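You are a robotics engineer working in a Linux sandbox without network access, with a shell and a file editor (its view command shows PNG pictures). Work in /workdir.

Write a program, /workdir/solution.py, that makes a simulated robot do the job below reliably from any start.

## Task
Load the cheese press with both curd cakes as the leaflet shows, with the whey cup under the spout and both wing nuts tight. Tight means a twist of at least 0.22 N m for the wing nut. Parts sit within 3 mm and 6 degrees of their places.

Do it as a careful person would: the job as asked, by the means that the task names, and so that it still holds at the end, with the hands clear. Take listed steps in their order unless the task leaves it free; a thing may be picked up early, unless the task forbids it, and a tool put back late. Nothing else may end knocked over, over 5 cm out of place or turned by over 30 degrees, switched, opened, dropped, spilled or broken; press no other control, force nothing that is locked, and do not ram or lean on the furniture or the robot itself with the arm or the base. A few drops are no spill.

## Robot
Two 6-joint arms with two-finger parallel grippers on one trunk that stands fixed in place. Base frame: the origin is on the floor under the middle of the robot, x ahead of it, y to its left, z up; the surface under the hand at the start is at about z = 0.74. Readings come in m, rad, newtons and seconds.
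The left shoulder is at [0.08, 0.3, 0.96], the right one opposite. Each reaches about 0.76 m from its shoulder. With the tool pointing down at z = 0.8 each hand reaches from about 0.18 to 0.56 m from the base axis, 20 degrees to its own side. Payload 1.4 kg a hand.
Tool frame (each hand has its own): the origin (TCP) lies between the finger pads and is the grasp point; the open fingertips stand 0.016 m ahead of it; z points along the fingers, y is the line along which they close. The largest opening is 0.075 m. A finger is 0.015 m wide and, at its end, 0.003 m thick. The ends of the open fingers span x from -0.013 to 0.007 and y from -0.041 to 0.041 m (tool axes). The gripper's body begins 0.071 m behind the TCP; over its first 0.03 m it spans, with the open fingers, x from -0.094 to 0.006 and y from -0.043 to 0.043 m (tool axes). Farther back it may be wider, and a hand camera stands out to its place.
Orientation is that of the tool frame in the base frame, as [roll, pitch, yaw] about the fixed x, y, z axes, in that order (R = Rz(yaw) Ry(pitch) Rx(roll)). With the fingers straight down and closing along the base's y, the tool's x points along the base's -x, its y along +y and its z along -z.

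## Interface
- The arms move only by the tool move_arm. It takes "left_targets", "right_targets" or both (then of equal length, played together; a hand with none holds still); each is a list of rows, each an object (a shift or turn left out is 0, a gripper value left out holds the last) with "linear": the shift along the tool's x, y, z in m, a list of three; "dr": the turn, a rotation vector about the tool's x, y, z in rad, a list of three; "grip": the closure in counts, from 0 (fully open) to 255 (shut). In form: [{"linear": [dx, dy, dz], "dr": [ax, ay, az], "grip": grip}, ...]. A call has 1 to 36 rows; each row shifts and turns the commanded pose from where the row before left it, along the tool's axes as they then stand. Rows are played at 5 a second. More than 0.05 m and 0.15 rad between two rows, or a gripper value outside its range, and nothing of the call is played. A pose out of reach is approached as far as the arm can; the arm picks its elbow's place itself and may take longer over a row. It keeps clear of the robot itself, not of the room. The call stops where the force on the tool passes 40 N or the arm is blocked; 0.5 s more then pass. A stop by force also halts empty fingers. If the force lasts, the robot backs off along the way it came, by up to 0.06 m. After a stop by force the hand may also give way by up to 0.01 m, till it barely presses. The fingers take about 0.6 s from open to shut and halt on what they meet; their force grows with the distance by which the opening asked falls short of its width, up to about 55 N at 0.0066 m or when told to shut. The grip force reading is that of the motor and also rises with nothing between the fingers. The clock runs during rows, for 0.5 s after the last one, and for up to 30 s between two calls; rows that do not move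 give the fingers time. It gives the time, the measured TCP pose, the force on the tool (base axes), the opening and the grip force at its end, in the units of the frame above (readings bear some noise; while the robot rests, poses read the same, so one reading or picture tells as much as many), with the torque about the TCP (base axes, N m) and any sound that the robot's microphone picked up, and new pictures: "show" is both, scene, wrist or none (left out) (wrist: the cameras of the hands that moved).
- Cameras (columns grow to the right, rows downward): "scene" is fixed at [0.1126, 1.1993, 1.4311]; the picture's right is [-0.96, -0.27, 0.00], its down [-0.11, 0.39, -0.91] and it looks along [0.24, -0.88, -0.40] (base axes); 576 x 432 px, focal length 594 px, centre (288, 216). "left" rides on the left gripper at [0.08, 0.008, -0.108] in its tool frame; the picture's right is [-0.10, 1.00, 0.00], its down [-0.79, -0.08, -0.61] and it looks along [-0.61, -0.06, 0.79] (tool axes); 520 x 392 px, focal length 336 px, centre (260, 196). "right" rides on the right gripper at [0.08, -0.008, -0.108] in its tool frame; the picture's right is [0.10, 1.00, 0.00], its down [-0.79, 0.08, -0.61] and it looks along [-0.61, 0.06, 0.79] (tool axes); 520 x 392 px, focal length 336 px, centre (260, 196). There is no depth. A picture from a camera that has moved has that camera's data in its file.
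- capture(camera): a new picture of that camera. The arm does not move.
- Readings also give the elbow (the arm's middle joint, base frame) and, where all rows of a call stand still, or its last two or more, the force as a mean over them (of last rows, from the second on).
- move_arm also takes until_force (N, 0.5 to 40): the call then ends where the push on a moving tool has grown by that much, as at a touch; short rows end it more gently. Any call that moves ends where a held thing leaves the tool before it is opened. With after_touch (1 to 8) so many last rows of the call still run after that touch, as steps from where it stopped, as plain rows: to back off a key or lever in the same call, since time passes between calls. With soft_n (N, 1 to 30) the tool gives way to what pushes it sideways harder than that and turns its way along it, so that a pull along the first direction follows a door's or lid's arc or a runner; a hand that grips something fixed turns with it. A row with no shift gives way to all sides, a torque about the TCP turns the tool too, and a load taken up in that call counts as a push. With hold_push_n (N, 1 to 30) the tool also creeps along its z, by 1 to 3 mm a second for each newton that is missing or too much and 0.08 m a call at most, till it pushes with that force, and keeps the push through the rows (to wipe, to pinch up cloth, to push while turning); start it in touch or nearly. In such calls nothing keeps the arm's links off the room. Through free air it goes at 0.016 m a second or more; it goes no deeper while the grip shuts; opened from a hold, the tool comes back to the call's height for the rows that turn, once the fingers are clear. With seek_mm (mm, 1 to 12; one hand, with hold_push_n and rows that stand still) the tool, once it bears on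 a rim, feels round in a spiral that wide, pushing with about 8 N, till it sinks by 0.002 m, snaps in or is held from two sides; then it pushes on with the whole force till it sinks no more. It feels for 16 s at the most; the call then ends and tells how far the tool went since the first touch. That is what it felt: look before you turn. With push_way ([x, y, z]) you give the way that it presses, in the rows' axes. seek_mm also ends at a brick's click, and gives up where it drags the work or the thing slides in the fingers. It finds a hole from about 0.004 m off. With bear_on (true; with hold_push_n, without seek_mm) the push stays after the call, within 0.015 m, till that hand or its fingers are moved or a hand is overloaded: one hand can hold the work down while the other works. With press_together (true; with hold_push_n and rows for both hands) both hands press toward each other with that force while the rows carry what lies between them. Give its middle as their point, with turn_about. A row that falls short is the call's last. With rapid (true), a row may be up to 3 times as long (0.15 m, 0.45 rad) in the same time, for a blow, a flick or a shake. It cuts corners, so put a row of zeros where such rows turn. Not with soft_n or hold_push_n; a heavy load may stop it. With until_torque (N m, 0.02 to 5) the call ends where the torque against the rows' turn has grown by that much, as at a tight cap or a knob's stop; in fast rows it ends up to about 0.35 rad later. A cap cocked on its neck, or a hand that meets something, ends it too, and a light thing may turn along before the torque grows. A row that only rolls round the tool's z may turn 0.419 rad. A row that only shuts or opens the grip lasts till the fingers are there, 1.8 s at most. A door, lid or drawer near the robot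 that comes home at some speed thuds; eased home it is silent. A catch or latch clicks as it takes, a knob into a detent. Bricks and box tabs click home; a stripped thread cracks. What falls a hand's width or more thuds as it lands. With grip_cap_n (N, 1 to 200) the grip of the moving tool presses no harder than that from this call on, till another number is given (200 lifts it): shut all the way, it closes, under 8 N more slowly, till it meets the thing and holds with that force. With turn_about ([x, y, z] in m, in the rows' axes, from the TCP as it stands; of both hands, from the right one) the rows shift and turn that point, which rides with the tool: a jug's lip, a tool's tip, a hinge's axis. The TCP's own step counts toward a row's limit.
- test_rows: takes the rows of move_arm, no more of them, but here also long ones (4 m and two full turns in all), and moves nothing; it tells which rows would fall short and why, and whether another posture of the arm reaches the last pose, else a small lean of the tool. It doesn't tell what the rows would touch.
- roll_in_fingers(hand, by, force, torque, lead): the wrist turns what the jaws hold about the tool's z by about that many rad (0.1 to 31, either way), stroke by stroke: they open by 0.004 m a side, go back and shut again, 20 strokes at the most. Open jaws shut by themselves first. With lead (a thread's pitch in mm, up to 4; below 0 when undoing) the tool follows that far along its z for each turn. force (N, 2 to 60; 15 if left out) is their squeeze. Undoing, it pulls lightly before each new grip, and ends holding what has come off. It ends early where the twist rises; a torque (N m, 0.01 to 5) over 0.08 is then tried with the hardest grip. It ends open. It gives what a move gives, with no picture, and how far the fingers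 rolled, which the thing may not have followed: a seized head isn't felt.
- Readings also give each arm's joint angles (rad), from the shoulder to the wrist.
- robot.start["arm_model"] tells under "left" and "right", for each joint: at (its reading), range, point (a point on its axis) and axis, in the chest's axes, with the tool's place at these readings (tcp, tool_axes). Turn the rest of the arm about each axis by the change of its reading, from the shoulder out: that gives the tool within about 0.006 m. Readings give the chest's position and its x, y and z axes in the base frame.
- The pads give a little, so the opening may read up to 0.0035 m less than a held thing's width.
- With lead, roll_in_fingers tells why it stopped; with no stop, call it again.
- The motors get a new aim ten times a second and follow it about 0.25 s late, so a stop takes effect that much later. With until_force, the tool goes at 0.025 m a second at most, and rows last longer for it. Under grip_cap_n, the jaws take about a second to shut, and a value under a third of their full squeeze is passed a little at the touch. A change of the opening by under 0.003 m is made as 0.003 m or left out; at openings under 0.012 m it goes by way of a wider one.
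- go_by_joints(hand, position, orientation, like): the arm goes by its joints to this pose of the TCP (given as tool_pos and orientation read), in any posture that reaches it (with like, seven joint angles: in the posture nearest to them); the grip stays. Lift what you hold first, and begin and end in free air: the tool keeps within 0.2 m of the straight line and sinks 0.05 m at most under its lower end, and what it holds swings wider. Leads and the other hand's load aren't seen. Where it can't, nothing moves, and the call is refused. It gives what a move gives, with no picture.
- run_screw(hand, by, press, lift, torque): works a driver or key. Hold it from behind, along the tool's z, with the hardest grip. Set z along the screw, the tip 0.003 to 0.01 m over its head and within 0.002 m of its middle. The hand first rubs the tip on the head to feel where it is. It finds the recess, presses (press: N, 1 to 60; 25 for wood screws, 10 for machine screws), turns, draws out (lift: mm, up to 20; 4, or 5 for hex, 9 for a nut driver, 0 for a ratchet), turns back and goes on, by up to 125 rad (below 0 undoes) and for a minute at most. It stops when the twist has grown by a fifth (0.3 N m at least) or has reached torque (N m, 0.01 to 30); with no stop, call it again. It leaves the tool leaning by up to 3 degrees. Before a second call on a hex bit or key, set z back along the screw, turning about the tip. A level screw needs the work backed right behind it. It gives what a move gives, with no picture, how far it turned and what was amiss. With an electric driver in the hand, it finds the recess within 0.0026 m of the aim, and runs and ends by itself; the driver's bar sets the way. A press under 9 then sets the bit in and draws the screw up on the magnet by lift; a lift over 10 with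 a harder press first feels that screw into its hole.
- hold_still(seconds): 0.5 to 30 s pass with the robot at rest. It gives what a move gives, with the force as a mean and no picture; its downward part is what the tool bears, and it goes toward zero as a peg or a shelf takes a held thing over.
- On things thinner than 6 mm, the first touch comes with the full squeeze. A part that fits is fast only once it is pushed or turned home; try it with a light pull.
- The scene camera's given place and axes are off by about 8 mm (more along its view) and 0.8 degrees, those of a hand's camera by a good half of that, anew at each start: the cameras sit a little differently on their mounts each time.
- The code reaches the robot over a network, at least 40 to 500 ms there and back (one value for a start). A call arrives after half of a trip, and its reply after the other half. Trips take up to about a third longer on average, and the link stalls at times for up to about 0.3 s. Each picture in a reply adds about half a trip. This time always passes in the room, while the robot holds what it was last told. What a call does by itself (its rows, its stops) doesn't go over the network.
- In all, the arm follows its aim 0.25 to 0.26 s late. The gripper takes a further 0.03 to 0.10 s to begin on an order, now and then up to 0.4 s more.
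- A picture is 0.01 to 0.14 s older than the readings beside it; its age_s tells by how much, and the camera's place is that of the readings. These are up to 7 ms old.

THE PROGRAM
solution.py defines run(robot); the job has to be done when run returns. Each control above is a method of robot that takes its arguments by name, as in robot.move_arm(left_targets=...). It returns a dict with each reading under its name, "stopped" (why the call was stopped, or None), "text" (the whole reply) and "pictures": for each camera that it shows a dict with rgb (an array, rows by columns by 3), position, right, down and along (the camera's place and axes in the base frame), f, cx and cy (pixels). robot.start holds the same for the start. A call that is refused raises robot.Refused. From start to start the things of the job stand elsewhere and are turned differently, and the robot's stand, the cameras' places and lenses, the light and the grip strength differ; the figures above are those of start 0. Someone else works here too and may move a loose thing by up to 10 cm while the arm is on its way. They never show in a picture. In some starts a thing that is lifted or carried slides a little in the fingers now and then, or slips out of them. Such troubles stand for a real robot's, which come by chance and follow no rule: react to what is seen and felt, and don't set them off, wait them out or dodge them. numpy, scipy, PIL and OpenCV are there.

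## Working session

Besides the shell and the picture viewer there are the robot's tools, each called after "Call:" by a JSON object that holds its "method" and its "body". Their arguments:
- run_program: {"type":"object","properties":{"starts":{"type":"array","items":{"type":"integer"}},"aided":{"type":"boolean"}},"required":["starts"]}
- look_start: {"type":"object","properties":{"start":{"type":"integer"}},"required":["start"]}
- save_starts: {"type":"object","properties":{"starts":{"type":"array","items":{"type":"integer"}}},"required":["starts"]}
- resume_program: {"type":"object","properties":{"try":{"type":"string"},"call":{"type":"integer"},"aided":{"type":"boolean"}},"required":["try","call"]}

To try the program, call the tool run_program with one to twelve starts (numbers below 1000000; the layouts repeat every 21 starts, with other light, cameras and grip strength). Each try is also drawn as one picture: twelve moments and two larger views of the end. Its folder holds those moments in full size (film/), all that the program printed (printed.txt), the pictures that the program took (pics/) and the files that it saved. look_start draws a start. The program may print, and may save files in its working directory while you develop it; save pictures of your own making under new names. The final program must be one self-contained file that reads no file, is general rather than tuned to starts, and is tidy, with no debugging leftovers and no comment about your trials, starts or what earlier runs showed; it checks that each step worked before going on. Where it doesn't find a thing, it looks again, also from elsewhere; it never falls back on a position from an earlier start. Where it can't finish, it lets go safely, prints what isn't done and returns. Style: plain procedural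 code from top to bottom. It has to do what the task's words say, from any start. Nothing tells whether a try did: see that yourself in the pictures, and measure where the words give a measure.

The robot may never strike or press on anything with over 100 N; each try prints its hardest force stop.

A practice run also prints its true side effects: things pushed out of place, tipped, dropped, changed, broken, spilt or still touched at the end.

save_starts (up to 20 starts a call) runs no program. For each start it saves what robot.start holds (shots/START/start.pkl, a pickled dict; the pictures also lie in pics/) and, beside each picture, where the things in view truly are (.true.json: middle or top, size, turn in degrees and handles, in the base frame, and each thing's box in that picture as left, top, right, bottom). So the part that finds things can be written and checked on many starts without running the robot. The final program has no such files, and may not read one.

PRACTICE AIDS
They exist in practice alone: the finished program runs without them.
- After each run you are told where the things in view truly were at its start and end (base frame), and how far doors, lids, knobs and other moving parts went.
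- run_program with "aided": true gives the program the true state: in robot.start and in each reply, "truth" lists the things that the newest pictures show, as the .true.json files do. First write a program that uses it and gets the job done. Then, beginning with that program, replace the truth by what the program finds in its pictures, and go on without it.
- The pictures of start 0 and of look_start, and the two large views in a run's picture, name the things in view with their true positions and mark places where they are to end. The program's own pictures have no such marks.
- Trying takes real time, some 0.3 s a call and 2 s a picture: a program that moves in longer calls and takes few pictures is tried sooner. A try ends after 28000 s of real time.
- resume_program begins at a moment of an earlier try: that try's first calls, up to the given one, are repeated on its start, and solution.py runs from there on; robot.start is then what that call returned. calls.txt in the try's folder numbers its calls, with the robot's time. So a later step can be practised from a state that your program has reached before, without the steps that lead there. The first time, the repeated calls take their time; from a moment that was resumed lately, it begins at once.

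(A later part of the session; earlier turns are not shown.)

```bash
cd /workdir; ls; ls dev dev/src runs; wc -l dev/src/*.py; cat dev/build.sh; cat solution.py
```

```text
dev
pics
runs
shots
solution.py
start0
dev:
__pycache__
ba0.py
ba1.py
ba2.py
build.sh
d1.pkl
d2.pkl
dv.py
edge.py
fing.py
gz.py
kin1.py
lib0.py
lib1.py
m.png
mont.py
plot.py
pp.py
press.py
shapes.py
src
t_cal.py
t_fing.py
t_views.py
z.png
z2.png
zoom.py

dev/src:
10_head.py
20_shapes.py
25_parts.py
30_arm.py
40_vision.py
45_search.py
50_motion.py
60_look.py

runs:
002_start8
003_start8
004_start0
005_start0
006_start0
007_start0
009_start1
009_start2
009_start3
010_start1
010_start14
010_start2
   85 dev/src/10_head.py
  114 dev/src/20_shapes.py
   60 dev/src/25_parts.py
  160 dev/src/30_arm.py
  188 dev/src/40_vision.py
  125 dev/src/45_search.py
  166 dev/src/50_motion.py
   53 dev/src/60_look.py
  951 total
#!/bin/sh
cat /workdir/dev/src/*.py > /workdir/dev/press.py
import sys; sys.path.insert(0,'/workdir/dev')
from dv import *
def run(robot):
    try:
        begin(Logged(robot))
        f0=P.follow
        def follow(arm,path,*a,**k):
            f0(arm,path,*a,**k)
            say(arm.name,'follow',len(path),'miss',(path[-1]-joints_of(arm))*1e3,'bias',arm.bias*1e3,'slack',arm.slack*1e3)
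        P.follow=follow
        views=survey()
        for v in views: savepic(overlay(v),'s%d'%views.index(v) if 0 else 's%d'%[id(x) for x in views].index(id(v)))
        for kind,n in (('board',1),('cake',2),('mould',2),('follower',2),('bar',1),('pan',1),('cup',1),('nut',2)):
            r=search(views,kind,TABLE+0.012*(kind=='cake'))
            say(kind,[(round(float(s),2),round(float(sc),2),(p[:2,3]*1e3).round().tolist(),round(np.degrees(yaw_of(p)))) for s,p,sc in r[:5]])
            for s,p,sc in sorted(r,key=lambda x:-x[0]*x[2]):
                if n and p[0,3]<.72 and all(t.kind!=kind or norm(t.pose[:2,3]-p[:2,3])>.03 for t in world.things): add_thing(kind,p,STANDING);n-=1
        checkpoint('found')
        seen=set()
        for t in world.things[2:]:
            if t.kind in seen and t.kind!='nut': continue
            seen.add(t.kind);arm=world.arms[int(t.pose[1,3]<0)]
            b=t.pose[:3,3]-arm.base;b=np.arctan2(b[1],b[0])
            for turn,lean,up in ((0,.55,.05),(.6,.7,.04),(-.6,.7,.04))[:2+(t.kind in('nut','cake','cup'))]:
                pose=leaning(t.pose[:3,3]+UP*(t.shape.high[2]+up),b+turn,lean)
                if t.kind=='pan': pose=shifted(pose,t.pose[:3,0]*-.06)
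                if t.kind=='bar': pose=shifted(pose,[-.08,0,0.01])
                while solve_joints(arm,pose)[1][0]<0 or clearance(pose[None],moving_skin(arm),obstacles(arm))[0]<.02:
                    pose=shifted(pose,[-.01,0,.005]) if pose[0,3]>.4 else shifted(pose,[0,0,.01])
                    if pose[2,3]>1: break
                try: travel(arm,pose)
                except Trouble as e: say(e,world.reading['text'][:200]);continue
                if turn==0:
                    say('settle',settle(arm,pose,np.eye(4),.0005),(tool_of(arm)-pose)[:3,3]*1e3)
                v=look(arm);say(t.kind,[(x.kind,round(float(v.shares[id(x)]),2)) for x in world.things if v.shares[id(x)] is not None],t.pose[:3,3]*1e3,arm.errors[PLAY]*1e3)
                savepic(overlay(v),t.kind)
        for a in world.arms: say(a.errors*1e3)
        say(world.things[0].pose[:3,3]*1e3,yaw_of(world.things[0].pose))
    finally:
        world.robot.save()
```

```bash
cd /workdir; cat dev/src/10_head.py dev/src/20_shapes.py dev/src/25_parts.py
```

```text
"""Load the cheese press: cup, pan, moulds, cakes, followers, bar and wing nuts.

The hand cameras do all the measuring.  The edges of simple solid models are fitted to each
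picture, and one Kalman filter keeps the places of the parts together with the errors of the
arms and of the camera mounts.  Units are metres, radians and newtons.
"""
import heapq
from types import SimpleNamespace as Record

import cv2
import numpy as np
from numpy.linalg import inv, norm
from scipy.spatial import ConvexHull
from scipy.spatial.transform import Rotation

TABLE = 0.74
OPEN = 0.075
JOINTS = [0, 1, 3, 4, 5, 6]
UP = np.array([0.0, 0.0, 1.0])

world = Record()


class Trouble(Exception):
    """A step that did not work."""


# ---------------------------------------------------------------- rigid motions

def frame(position=(0, 0, 0), turn=(0, 0, 0)):
    pose = np.eye(4)
    pose[:3, :3] = Rotation.from_rotvec(turn).as_matrix()
    pose[:3, 3] = position
    return pose


def upright(x, y, z, yaw=0.0):
    return frame((x, y, z), (0, 0, yaw))


def leaning(position, heading, lean, spin=0.0):
    """Tool pose whose fingers lean from straight down toward the heading."""
    return (frame(position, (0, 0, heading)) @ frame(turn=(0, np.pi - lean, 0))
            @ frame(turn=(0, 0, spin)))


def shifted(pose, by):
    pose = np.array(pose)
    pose[..., :3, 3] += by
    return pose


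def carry(pose, points):
    return points @ np.swapaxes(pose[..., :3, :3], -1, -2) + pose[..., None, :3, 3]


def turn_of(matrix):
    return Rotation.from_matrix(matrix[..., :3, :3]).as_rotvec()


def yaw_of(pose):
    return np.arctan2(pose[1, 0], pose[0, 0])


def tilt_of(pose):
    return np.arccos(np.clip(pose[2, 2], -1, 1))


def wrapped(angle, period=2 * np.pi):
    return (angle + period / 2) % period - period / 2


def unit(vectors):
    return vectors / np.maximum(norm(vectors, axis=-1, keepdims=True), 1e-12)


def cross_matrix(v):
    return np.cross(np.eye(3), v)


def adjoint(pose):
    rot = pose[:3, :3]
    return np.block([[rot, cross_matrix(pose[:3, 3]) @ rot], [np.zeros((3, 3)), rot]])


# ---------------------------------------------------------------- solid models

def block(corners, lines=()):
    """A convex solid, with the polylines of it that show in pictures."""
    corners = np.array(corners, float)
    hull = ConvexHull(corners)
    return Record(planes=np.unique(hull.equations.round(6), axis=0), faces=corners[hull.simplices],
                  lines=[np.array(line, float) for line in lines])


def box(x0, x1, y0, y1, z0, z1, shows='tsb'):
    """Shows its top, side and bottom edges as the letters say."""
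    ring = [(x0, y0), (x1, y0), (x1, y1), (x0, y1), (x0, y0)]
    top, bottom = [(x, y, z1) for x, y in ring], [(x, y, z0) for x, y in ring]
    lines = [top] * ('t' in shows) + [bottom] * ('b' in shows)
    return block(top + bottom, lines + list(zip(top[1:], bottom[1:])) * ('s' in shows))


def circle(x, y, radius, z, count=48):
    angle = np.linspace(0, 2 * np.pi, count + 1)
    return np.c_[x + radius * np.cos(angle), y + radius * np.sin(angle), z + 0 * angle]


def tube(x, y, inner, outer, z0, z1, shows='tsb'):
    """An upright tube; besides the letters of a box, i is its inner rim and f its inner foot."""
    rims = dict(t=(outer, z1), b=(outer, z0), i=(inner, z1), f=(inner, z0))
    return Record(size=(x, y, inner, outer, z0, z1), sides='s' in shows,
                  lines=[circle(x, y, *rims[key]) for key in shows if key in rims])


def along_lines(lines, step):
    """Evenly spaced points on polylines, and the directions there."""
    points, ways = [np.zeros((0, 3))], [np.zeros((0, 3))]
    for line in lines:
        legs = np.diff(line, axis=0)
        ends = np.r_[0, np.cumsum(norm(legs, axis=1))]
        count = max(1, round(ends[-1] / step))
        at = (np.arange(count) + 0.5) * ends[-1] / count
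        leg = np.searchsorted(ends, at) - 1
        points.append(line[leg] + unit(legs[leg]) * (at - ends[leg])[:, None])
        ways.append(unit(legs[leg]))
    return np.vstack(points), np.vstack(ways)


def skin_of(solid, step):
    """Points that cover the outside of a solid."""
    if hasattr(solid, 'size'):
        x, y, _, outer, z0, z1 = solid.size
        return np.vstack([circle(x, y, outer, z, int(6.3 * outer / step) + 4)
                          for z in np.linspace(z0, z1, int((z1 - z0) / step) + 2)])
    count = int(np.ptp(solid.faces, axis=1).max() / step) + 2
    mix = np.array([(a, b, count - a - b) for a in range(count + 1) for b in range(count + 1 - a)])
    points = np.vstack([solid.faces, mix @ solid.faces / count][1]).reshape(-1, 3)
    points = points[np.unique(np.round(points / step), axis=0, return_index=True)[1]]
    return np.vstack([points, np.unique(solid.faces.reshape(-1, 3), axis=0)])


def model(*solids, step=0.009):
    blocks = [s.planes for s in solids if hasattr(s, 'planes')]
    most = max([len(planes) for planes in blocks], default=1)
    points, ways = along_lines([line for s in solids for line in s.lines], 0.001)
    skin = np.vstack([skin_of(s, step) for s in solids])
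    return Record(
        planes=np.array([np.resize(planes, (most, 4)) for planes in blocks]).reshape(-1, most, 4),
        tubes=np.array([s.size for s in solids if hasattr(s, 'size')]).reshape(-1, 6),
        round=[s.size for s in solids if getattr(s, 'sides', False)],
        points=points, ways=ways, skin=skin, low=skin.min(0), high=skin.max(0))


def outline(shape, eye):
    """Edge points and their directions, with the sides of round solids as the eye sees them."""
    lines = []
    for x, y, _, outer, z0, z1 in shape.round:
        toward = np.arctan2(eye[1] - y, eye[0] - x)
        spread = np.arccos(min(1, outer / np.hypot(eye[0] - x, eye[1] - y)))
        for angle in (toward - spread, toward + spread):
            foot = (x + outer * np.cos(angle), y + outer * np.sin(angle))
            lines.append(np.array([(*foot, z0), (*foot, z1)]))
    points, ways = along_lines(lines, 0.001)
    return np.vstack([shape.points, points]), np.vstack([shape.ways, ways])


def covered(shape, points, eye, grow):
    """Which points the shape, grown a little, hides from the eye."""
    ray = eye - points
    normals, level = shape.planes[..., :3], shape.planes[..., 3] - grow
    rate = np.tensordot(ray, normals, (1, 2)) + 1e-12
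    cut = -(np.tensordot(points, normals, (1, 2)) + level) / rate
    inside = np.where(rate > 0, cut, 1).min(2, initial=1) - np.where(rate < 0, cut, 0).max(2, initial=0)

    x, y, inner, outer, z0, z1 = shape.tubes.T
    ends = (np.stack([z0 - grow, z1 + grow])[:, None] - points[:, 2:]) / (ray[:, 2:] + 1e-12)
    first, last = np.maximum(ends.min(0), 0), np.minimum(ends.max(0), 1)
    dx, dy = points[:, :1] - x, points[:, 1:2] - y
    flat = ray[:, :1] ** 2 + ray[:, 1:2] ** 2 + 1e-12
    nearest = -(dx * ray[:, :1] + dy * ray[:, 1:2]) / flat
    chords = []
    for radius in (outer + grow, np.maximum(inner - grow, 0) * (inner > 0)):
        half = np.sqrt(np.maximum(nearest ** 2 - (dx ** 2 + dy ** 2 - radius ** 2) / flat, 0))
        chords.append(np.maximum(np.minimum(last, nearest + half) - np.maximum(first, nearest - half), 0))
    return np.hstack([inside, chords[0] - chords[1]]).max(1) * norm(ray, axis=1) > 0.0003


def distance(shape, points):
    """Distance of points from the shape; negative inside."""
    to_blocks = (np.tensordot(points, shape.planes[..., :3], (1, 2)) + shape.planes[..., 3]).max(2)
    x, y, inner, outer, z0, z1 = shape.tubes.T
    radius = np.hypot(points[:, :1] - x, points[:, 1:2] - y)
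    side = np.maximum(radius - outer, np.where(inner > 0, inner - radius, -1))
    end = np.maximum(z0 - points[:, 2:], points[:, 2:] - z1)
    to_tubes = np.where(np.minimum(side, end) > 0, np.hypot(side, end), np.maximum(side, end))
    return np.hstack([to_blocks, to_tubes]).min(1)


# ---------------------------------------------------------------- the parts and the hand

BED = 0.060
ROD_Y = 0.100
ROD_TOP = 0.208
CUP_X = -0.0896
MOULD_Y = 0.040
SIDES = (1, -1)

PRESS = model(
    box(-0.1245, 0.062, -0.135, 0.135, 0, 0.0085, 'tb'),
    box(-0.058, 0.058, -0.125, 0.125, 0.0415, BED),
    tube(CUP_X, 0, 0.0255, 0.031, 0.0085, 0.0145, 'tbif'),
    *[box(-0.05, 0.05, s * 0.1 - 0.015, s * 0.1 + 0.015, 0.0085, 0.0415, '') for s in SIDES],
    *[tube(0, s * ROD_Y, 0, 0.004, BED, ROD_TOP, 'ts') for s in SIDES],
    *[tube(0, s * ROD_Y, 0, 0.0084, BED, BED + 0.001, 't') for s in SIDES],
    *[tube(a * x, s * y, 0, 0.0027, BED, BED + 0.0076, 'sb')
      for a in SIDES for s in SIDES for x, y in ((0.0487, 0.055), (0.027, 0.0876))])

PAN = model(
    box(-0.043, 0.043, -0.0823, 0.0823, 0, 0.002, 'b'),
    box(0.0414, 0.043, -0.0823, 0.0823, 0, 0.018, 't'),
    box(-0.074, -0.043, -0.0105, 0.0105, 0, 0.002, 'b'),
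    *[box(-0.043, 0.043, s * 0.0807, s * 0.0823, 0, 0.018, 't') for s in SIDES],
    *[box(-0.043, -0.0414, s * 0.0105, s * 0.0823, 0, 0.018, 't') for s in SIDES],
    *[box(-0.074, -0.043, s * 0.0089, s * 0.0105, 0, 0.011, 't') for s in SIDES],
    *[tube(0, s * MOULD_Y, 0.0305, 0.0334, 0.002, 0.005, 'ti') for s in SIDES])

SHAPES = dict(
    press=PRESS,
    pan=PAN,
    cup=model(tube(0, 0, 0.020, 0.022, 0, 0.044, 'tsbi'), tube(0, 0, 0, 0.020, 0, 0.003, '')),
    mould=model(tube(0, 0, 0.0275, 0.0295, 0, 0.070, 'tsbi'), tube(0, 0, 0, 0.0275, 0, 0.002, 't')),
    board=model(box(-0.085, 0.085, -0.045, 0.045, 0, 0.012)),
    cake=model(tube(0, 0, 0, 0.0255, 0.004, 0.041, 's'), tube(0, 0, 0, 0.023, 0, 0.045, 'tb')),
    follower=model(tube(0, 0, 0, 0.026, 0, 0.0115), tube(0, 0, 0, 0.011, 0.0115, 0.054)),
    bar=model(box(-0.12, 0.12, -0.016, 0.016, 0, 0.016),
              *[tube(s * ROD_Y, 0, 0, 0.0045, 0.0159, 0.016, 't') for s in SIDES]),
    nut=model(tube(0, 0, 0.004, 0.009, 0, 0.012, 'tsbi'),
              *[box(s * 0.009, s * 0.022, -0.002, 0.002, 0.004, 0.022) for s in SIDES]))

# A finger as (x, y, z) from its gripping face: its thick straight back and its thin slanted edge.
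FINGER_BACK = np.array([(6.5, 2.6, 15.5), (6.7, 3.0, 11.5), (6.7, 4.3, 6.5), (6.7, 6.2, -3.5),
                        (6.7, 7.8, -14.5), (6.7, 12.5, -24), (6.7, 15.5, -32.5),
                        (6.7, 18.4, -39.5), (6.7, 21.3, -45.5), (6.7, 24.7, -53.5)]) / 1000
FINGER_EDGE = np.array([(6.5, 0.2, 15.8), (-3, 0.2, 15.5), (-6.1, 0.1, 13.5), (-8.8, 0.1, 10.2),
                        (-14.6, 0, 4.5), (-19.5, 0.3, -1.8), (-25, 0.7, -7.5), (-32.4, 1, -16),
                        (-40, 1.5, -24.2), (-50, 2.2, -34.5)]) / 1000
FINGER_TIP = np.vstack([FINGER_BACK[:5], FINGER_EDGE[:8], [(0.0067, 0, -0.016), (-0.0324, 0.004, -0.016)]])
FINGER_ROOT = np.vstack([FINGER_BACK[4:], FINGER_EDGE[7:], [(0.0067, 0, -0.016), (0.0067, 0.002, -0.066),
                         (0.0067, 0.025, -0.066), (-0.088, 0.003, -0.066), (-0.088, 0.015, -0.066)]])
FINGERS = [model(block(FINGER_TIP * (1, s, 1), [FINGER_EDGE * (1, s, 1), FINGER_BACK * (1, s, 1)]),
                 block(FINGER_ROOT * (1, s, 1)), step=0.007) for s in SIDES]
PALM = model(box(-0.094, 0.006, -0.048, 0.048, -0.101, -0.064, ''),
             tube(-0.044, 0, 0, 0.032, -0.2, -0.101, ''),
             box(-0.145, -0.075, -0.032, 0.032, -0.205, -0.135, ''), step=0.018)
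CAMERA = model(box(0.068, 0.108, -0.024, 0.024, -0.138, -0.098, ''),
               box(-0.015, 0.07, -0.01, 0.01, -0.132, -0.112, ''), step=0.014)
```

```bash
cd /workdir; cat dev/src/30_arm.py dev/src/40_vision.py
```

```text
# ---------------------------------------------------------------- arm kinematics

# An arm's unknowns in the filter: joint offsets, sag under gravity, what these two leave over
# in the present posture, the camera mount, and the lens (focal length and distortion).
OFFSET, SAG, PLAY, MOUNT, LENS = slice(0, 6), slice(6, 12), slice(12, 18), slice(18, 24), slice(24, 26)
PLAY_SPREAD = np.array([2, 2, 2.5, 3, 3, 3]) / 1000
ARM_SPREAD = np.r_[[0.025] * 6, 0, [0.04] * 4, 0, PLAY_SPREAD, 0.004, 0.004, 0.006, [0.008] * 3, 0.02, 0.02]


def add_unknowns(spread):
    """Make room in the filter; returns the indices of the new unknowns."""
    first = len(world.cov)
    world.cov = np.pad(world.cov, (0, len(spread)))
    world.cov[first:, first:] = np.diag(np.square(spread))
    return np.arange(first, len(world.cov))


def make_arm(name, side):
    given = world.reading['arm_model'][name]
    chest = np.array(world.reading['chest position'])
    axes = unit(np.array(given['axis'])[JOINTS])
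    points = np.array(given['point'])[JOINTS] + chest
    screws = np.zeros((6, 4, 4))
    screws[:, :3, :3] = [cross_matrix(axis) for axis in axes]
    screws[:, :3, 3] = np.cross(points, axes)
    along = unit(np.array([-0.6093, -0.0597 * side, 0.7907]))
    right = unit(np.array([-0.098 * side, 1, 0]))
    mount = frame((0.0808, 0.008 * side, -0.1082), turn_of(np.c_[right, np.cross(along, right), along]))
    at = np.array(given['at'])[JOINTS]
    return Record(
        name=name, side=side, base=points[0], axes=axes, points=points, screws=screws, at=at,
        zero=frame(np.array(given['tcp']) + chest, turn_of(np.array(given['tool_axes']).T)),
        limits=np.array(given['range'])[JOINTS].T, mount=mount, errors=np.zeros(len(ARM_SPREAD)),
        index=add_unknowns(ARM_SPREAD), q=at, aim=at, opening=OPEN, held=None,
        bias=np.array([0, -4, -4, 0, 0, 0]) / 1000, slack=np.array([7.5, 25, 16, 21, 16, 13]) / 1000)


def chain(arm, q):
    """Tool pose at joint angles, and the tool's shift and turn for each joint."""
    angle = (q - arm.at)[..., None, None]
    links = np.eye(4) + np.sin(angle) * arm.screws + (1 - np.cos(angle)) * (arm.screws @ arm.screws)
    for joint in range(1, 6):
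        links[..., joint, :, :] = links[..., joint - 1, :, :] @ links[..., joint, :, :]
    pose = links[..., 5, :, :] @ arm.zero
    axes = (links[..., :3, :3] @ arm.axes[..., None])[..., 0]
    points = (links[..., :3, :3] @ arm.points[..., None])[..., 0] + links[..., :3, 3]
    shifts = np.cross(axes, pose[..., None, :3, 3] - points)
    return pose, np.swapaxes(np.concatenate([shifts, axes], -1), -1, -2)


def gravity_levers(arm, q):
    pose, rates = chain(arm, q)
    middle = pose[..., :3, :3] @ (-0.044, 0, -0.12)
    return -rates[..., 2, :] - np.cross(np.swapaxes(rates[..., 3:, :], -1, -2), middle[..., None, :])[..., 2]


def joint_errors(arm, q):
    return arm.errors[OFFSET] + arm.errors[SAG] * gravity_levers(arm, q) + arm.errors[PLAY]


def joints_of(arm):
    """The true joint angles, as far as they are known."""
    return arm.q + joint_errors(arm, arm.q)


def tool_of(arm):
    return chain(arm, joints_of(arm))[0]


def mount_of(arm):
    return arm.mount @ frame(*arm.errors[MOUNT].reshape(2, 3))


def tool_twists(arm):
    """How the tool shifts and turns, in its own axes, with each unknown of the filter."""
    pose, rates = chain(arm, joints_of(arm))
    rates = np.kron(np.eye(2), pose[:3, :3].T) @ rates
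    twists = np.zeros((6, len(world.cov)))
    twists[:, arm.index[:PLAY.stop]] = np.hstack([rates, rates * gravity_levers(arm, arm.q), rates])
    return twists


def solve_joints(arm, poses, near=None):
    """Joint angles for tool poses, and how far each is from the nearest limit (< 0: no solution)."""
    poses = np.reshape(poses, (-1, 4, 4))
    if near is None:
        wrist = carry(poses, np.array([[-0.044, 0, -0.166]]))[:, 0] - arm.base
        near = np.tile([0, 0.4, 1.5, 0.6, 1.57, 0], (len(poses), 1))
        near[:, 0] = np.arctan2(wrist[:, 1], wrist[:, 0]) * arm.axes[0, 2]
    q = np.broadcast_to(near, (len(poses), 6)).copy()
    low, high = arm.limits + np.outer((0.26, 0), np.eye(6)[2])
    weight = np.array([1, 1, 1, 0.25, 0.25, 0.25])
    for _ in range(25):
        now, rates = chain(arm, q)
        miss = np.c_[poses[:, :3, 3] - now[:, :3, 3], turn_of(poses @ np.swapaxes(now * (1, 1, 1, 0), 1, 2))] * weight
        if np.abs(miss).max() < 1e-5:
            break
        rates = rates * weight[:, None]
        across = np.swapaxes(rates, 1, 2)
        step = np.linalg.solve(across @ rates + 2e-5 * np.eye(6), across @ miss[..., None])[..., 0]
        q = np.clip(q + step / np.maximum(1, np.abs(step).max(1, keepdims=True) / 0.4), low, high)
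    room = np.minimum(q - low - (0, 0, 0.1, 0, 0, 0), high - q).min(1) - 0.06
    return q, np.where(norm(miss, axis=1) < 3e-4, room, -1.0)


def take_reading(reading):
    """Note the joints and grips of a reply; a changed posture loosens what is known of the play."""
    world.reading = reading
    for arm in world.arms:
        q = np.array(reading[arm.name + '_joint angles'])[JOINTS]
        change = np.abs(q - arm.q)
        kept = np.exp(-norm(change) - 0.15 * np.minimum(change / 0.004, 1) ** 2)
        play = arm.index[PLAY]
        world.cov[play] *= kept[:, None]
        world.cov[:, play] *= kept
        world.cov[play, play] += (1 - kept ** 2) * PLAY_SPREAD ** 2
        arm.errors[PLAY] *= kept
        arm.q, arm.opening = q, reading[arm.name + '_grip_width']


# ---------------------------------------------------------------- things

def add_thing(kind, pose, spread):
    thing = Record(kind=kind, shape=SHAPES[kind], pose=pose, holder=None, index=add_unknowns(spread),
                   done=False)
    world.things.append(thing)
    return thing


def reset_thing(thing, pose, spread, holder=None):
    """Forget what was known: the pose is in the holder's tool frame, or in the base frame."""
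    thing.pose, thing.holder = pose, holder
    world.cov[thing.index] = 0
    world.cov[:, thing.index] = 0
    world.cov[np.ix_(thing.index, thing.index)] = np.diag(np.square(spread)) if np.ndim(spread) == 1 else spread


def place_of(thing):
    return tool_of(thing.holder) @ thing.pose if thing.holder else thing.pose


def thing_twists(thing):
    twists = np.zeros((6, len(world.cov)))
    twists[:, thing.index] = np.eye(6)
    return twists + adjoint(inv(thing.pose)) @ tool_twists(thing.holder) if thing.holder else twists


def hand_parts(opening):
    """The solids of a hand in its tool frame."""
    fingers = [(shape, frame((0, s * opening / 2, 0))) for shape, s in zip(FINGERS, SIDES)]
    return fingers + [(PALM, np.eye(4)), (CAMERA, np.eye(4))]


def correct(change):
    for arm in world.arms:
        arm.errors += change[arm.index]
    for thing in world.things:
        thing.pose = thing.pose @ frame(*change[thing.index].reshape(2, 3))


# ---------------------------------------------------------------- fitting models to pictures

MISFIT = np.diag(np.square([0.00015] * 3 + [0.001] * 3 + [0, 0]))
WAYS = 8


def make_view(arm, picture):
    """A picture with maps of its edges in eight directions: sharp, wider and widest."""
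    rgb = np.asarray(picture['rgb'], np.float32)
    soft = cv2.GaussianBlur(rgb, (0, 0), 0.9)
    gx, gy = cv2.Sobel(soft, -1, 1, 0, scale=0.125), cv2.Sobel(soft, -1, 0, 1, scale=0.125)
    xx, xy, yy = [(a * b).sum(2) for a, b in ((gx, gx), (gx, gy), (gy, gy))]
    maps = [[], [], []]
    for angle in np.arange(WAYS) * np.pi / WAYS:
        lead = float(np.cos(2 * angle)) * (xx - yy) + float(2 * np.sin(2 * angle)) * xy
        edge = np.maximum(lead / np.sqrt(xx + yy + 4) - 0.5, 0)
        edge /= edge + 5
        for level, size in zip(maps, (1, 3, 7)):
            level.append(cv2.GaussianBlur(cv2.dilate(edge, np.ones((size, size))), (0, 0), 0.3 + 0.35 * size))
    warm = np.clip((np.log((soft[..., 0] + 8) / (soft[..., 2] + 8)) - 0.15) / 0.25, 0, 1)
    white = np.clip((soft.min(2) / np.percentile(soft.min(2), 70) - 1) / 0.5, 0, 1) * (1 - warm)
    return Record(arm=arm, q=arm.q, opening=arm.opening, image=cv2.GaussianBlur(rgb, (0, 0), 0.6),
                  maps=np.array(maps), colours=dict(warm=warm, cold=1 - warm, white=white),
                  focal=picture['f'], centre=np.array([picture['cx'], picture['cy']]) - 0.5,
                  size=np.array(rgb.shape[1::-1]))


def camera_of(view):
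    return chain(view.arm, view.q + joint_errors(view.arm, view.q))[0] @ mount_of(view.arm)


def project(view, points, lens):
    flat = points[..., :2] / np.maximum(points[..., 2:], 0.02)
    bulge = 1 + lens[0] + lens[1] * np.minimum((flat ** 2).sum(-1, keepdims=True), 1.5)
    return view.focal * flat * bulge + view.centre


def in_picture(view, pixels, border):
    return ((pixels > border) & (pixels < view.size - 1 - border)).all(-1)


def image_edges(view, seen, points, ways, lens):
    """Pixels and normals of edge points, and how the pixels move with the pose and the lens."""
    nudges = np.eye(8) * 1e-6
    pixels = project(view, carry(seen, points), lens)
    tangent = unit(project(view, carry(seen, points + 1e-5 * ways), lens) - pixels)
    moved = points + nudges[:, None, :3] + np.cross(nudges[:, None, 3:6], points)
    rates = np.stack([project(view, p, lens + n[6:]) - pixels for p, n in zip(carry(seen, moved), nudges)], -1)
    return pixels, tangent[:, ::-1] * (-1, 1), rates / 1e-6


def blockers(view, apart_from):
    """All solids that may hide something, in the camera's frame, with a margin for each."""
    from_base = inv(camera_of(view))
    found = [(t.shape, from_base @ place_of(t), 0.0005) for t in world.things if t is not apart_from]
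    for arm in world.arms:
        if arm is view.arm:
            found += [(shape, inv(mount_of(arm)) @ at, 0.001) for shape, at in hand_parts(view.opening)[:3]]
        else:
            found += [(shape, from_base @ tool_of(arm) @ at, 0.003) for shape, at in hand_parts(arm.opening)]
    return found


def visible_edges(view, shape, seen, others):
    """Edge points of a shape that show in the view, a few pixels apart."""
    eye = inv(seen)[:3, 3]
    points, ways = outline(shape, eye)
    ahead = carry(seen, points)
    pixels = project(view, ahead, view.arm.errors[LENS])
    length = norm(project(view, carry(seen, points + 0.001 * ways), view.arm.errors[LENS]) - pixels, axis=1)
    keep = np.diff(np.floor(np.cumsum(length) / 4), prepend=0) > 0
    keep &= (ahead[:, 2] > 0.04) & in_picture(view, pixels, 4)
    keep[keep] = ~covered(shape, points[keep], eye, -0.0001)
    for other, at, margin in others:
        keep[keep] = ~covered(other, carry(inv(at), ahead[keep]), inv(at)[:3, 3], margin)
    return points[keep], ways[keep]


def way_index(normals):
    return np.round(np.arctan2(normals[:, 1], normals[:, 0]) * WAYS / np.pi).astype(int) % WAYS


def search_pose(view, pixels, normals, rates, prior):
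    """Coarse fit: draw poses from the prior and close in on those whose edges meet the picture's."""
    chosen = np.linspace(0, len(pixels) - 1, min(len(pixels), 160)).astype(int)
    pixels, way, rates = pixels[chosen], way_index(normals[chosen]), rates[chosen]
    values, vectors = np.linalg.eigh(prior)
    rates = rates @ (vectors * np.sqrt(np.maximum(values, 0)))
    random = np.random.default_rng(0)
    draws = 1.3 * random.normal(size=(2500, 8))
    for _ in range(6):
        scatter = np.sqrt(np.mean(np.var(draws[:100] @ rates.reshape(-1, 8).T, axis=0)))
        at = np.clip(np.round(pixels + np.tensordot(draws, rates, (1, 2))), 0, view.size - 1).astype(int)
        score = view.maps[int(scatter > 2.5) + int(scatter > 7), way, at[..., 1], at[..., 0]].mean(1)
        best = draws[np.argsort(0.004 * (draws ** 2).sum(1) - score)[:30]]
        draws = np.vstack([best[random.integers(0, 30, 700)], best])
        draws[:700] += 0.6 * random.normal(size=(700, 30)) @ (best - best.mean(0)) / np.sqrt(30)
    return vectors * np.sqrt(np.maximum(values, 0)) @ best[:5].mean(0)


def find_edges(view, pixels, normals, reach):
    """How far along its normal each point is from an edge, and how clear that edge is."""
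    steps = np.arange(-reach - 1.5, reach + 1.6, 0.5)
    strip = 0
    for aside in (-1.3, 0, 1.3):
        at = pixels[:, None] + steps[:, None] * normals[:, None] + aside * normals[:, None, ::-1] * (1, -1)
        strip = strip + cv2.remap(view.image, at.astype(np.float32), None, cv2.INTER_CUBIC,
                                  borderMode=cv2.BORDER_REPLICATE) / 3
    slope = norm(strip[:, 2:] - strip[:, :-2], axis=2)
    before, here, after = slope[:, :-2], slope[:, 1:-1], slope[:, 2:]
    clear = np.where((here >= before) & (here > after) & (here > 3), here / (here + 12), 0)
    offset = steps[2:-2] + 0.25 * (before - after) / np.minimum(before - 2 * here + after, -1e-6)
    best = (clear * np.exp(-2 * (steps[2:-2] / reach) ** 2)).argmax(1)[:, None]
    offset, clear = [np.take_along_axis(a, best, 1)[:, 0] for a in (offset, clear)]
    return np.where(clear > 0, offset, 0), clear


def fit_edges(view, shape, seen, prior, others):
    """Fit the pose of a shape in the camera's frame; None if too little of it is in view."""
    def posed(x):
        return seen @ frame(x[:3], x[3:6])

    lens, x = view.arm.errors[LENS], np.zeros(8)
    for stage, reach in enumerate((0, 4, 3, 2.5, 2, 2)):
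        if stage in (0, 1, 3):
            points, ways = visible_edges(view, shape, posed(x), others)
            if len(points) < 12:
                return None
        pixels, normals, rates = image_edges(view, posed(x), points, ways, lens + x[6:])
        across = np.einsum('ni,nij->nj', normals, rates)
        if stage == 0:
            if np.mean(across @ prior * across) * 8 > 1.5:
                x = search_pose(view, pixels, normals, rates, prior)
            continue
        offset, clear = find_edges(view, pixels, normals, reach)
        wanted, miss = offset + across @ x, offset
        for _ in range(4):
            weight = clear / (1 + (miss * 4 / reach) ** 2) ** 2
            info, pull = across.T * weight @ across, across.T * weight @ wanted
            x = prior @ np.linalg.solve(np.eye(8) + info @ prior, pull)
            miss = wanted - across @ x
    return Record(info=info, pull=pull, x=x, pose=posed(x), count=len(points), pixels=pixels,
                  share=np.mean(np.minimum(2 * clear, 1) * (np.abs(miss) < 1)),
                  surprise=np.sqrt(max(x @ (pull - info @ x), 0)))


def camera_twists(arm, seen, twists):
    """How the pose of something in a camera's frame, and the lens, change with each unknown."""
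    camera = adjoint(inv(mount_of(arm))) @ tool_twists(arm)
    camera[:, arm.index[MOUNT]] += np.eye(6)
    return np.vstack([twists - adjoint(inv(seen)) @ camera, np.eye(len(world.cov))[arm.index[LENS]]])


def learn(fit, twists):
    """Kalman update from a fit."""
    spread = twists @ world.cov
    gain = spread.T @ inv(np.eye(8) + fit.info @ (spread @ twists.T + MISFIT))
    world.cov -= gain @ fit.info @ spread
    world.cov = (world.cov + world.cov.T) / 2
    correct(gain @ fit.pull)


def measure(view, thing, least=0.45):
    """Update the filter from one thing in a view; gives the share of its edges that was found."""
    seen = inv(camera_of(view)) @ place_of(thing)
    twists = camera_twists(view.arm, seen, thing_twists(thing))
    fit = fit_edges(view, thing.shape, seen, twists @ world.cov @ twists.T + MISFIT, blockers(view, thing))
    if fit is None:
        return None
    if fit.share >= least:
        learn(fit, twists)
    return fit.share


def measure_fingers(view):
    """The camera's mount follows from where the open fingers show."""
    arm = view.arm
    lines = [line * (1, s, 1) + (0, s * view.opening / 2, 0) for s in SIDES for line in (FINGER_EDGE[1:], FINGER_BACK)]
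    shape = model(block(np.eye(4, 3) * 0.001, lines))
    seen = inv(mount_of(arm))
    twists = camera_twists(arm, seen, tool_twists(arm))
    fit = fit_edges(view, shape, seen, twists @ world.cov @ twists.T + MISFIT, [])
    if fit is None or fit.share < 0.45:
        return False
    learn(fit, twists)
    return True
```

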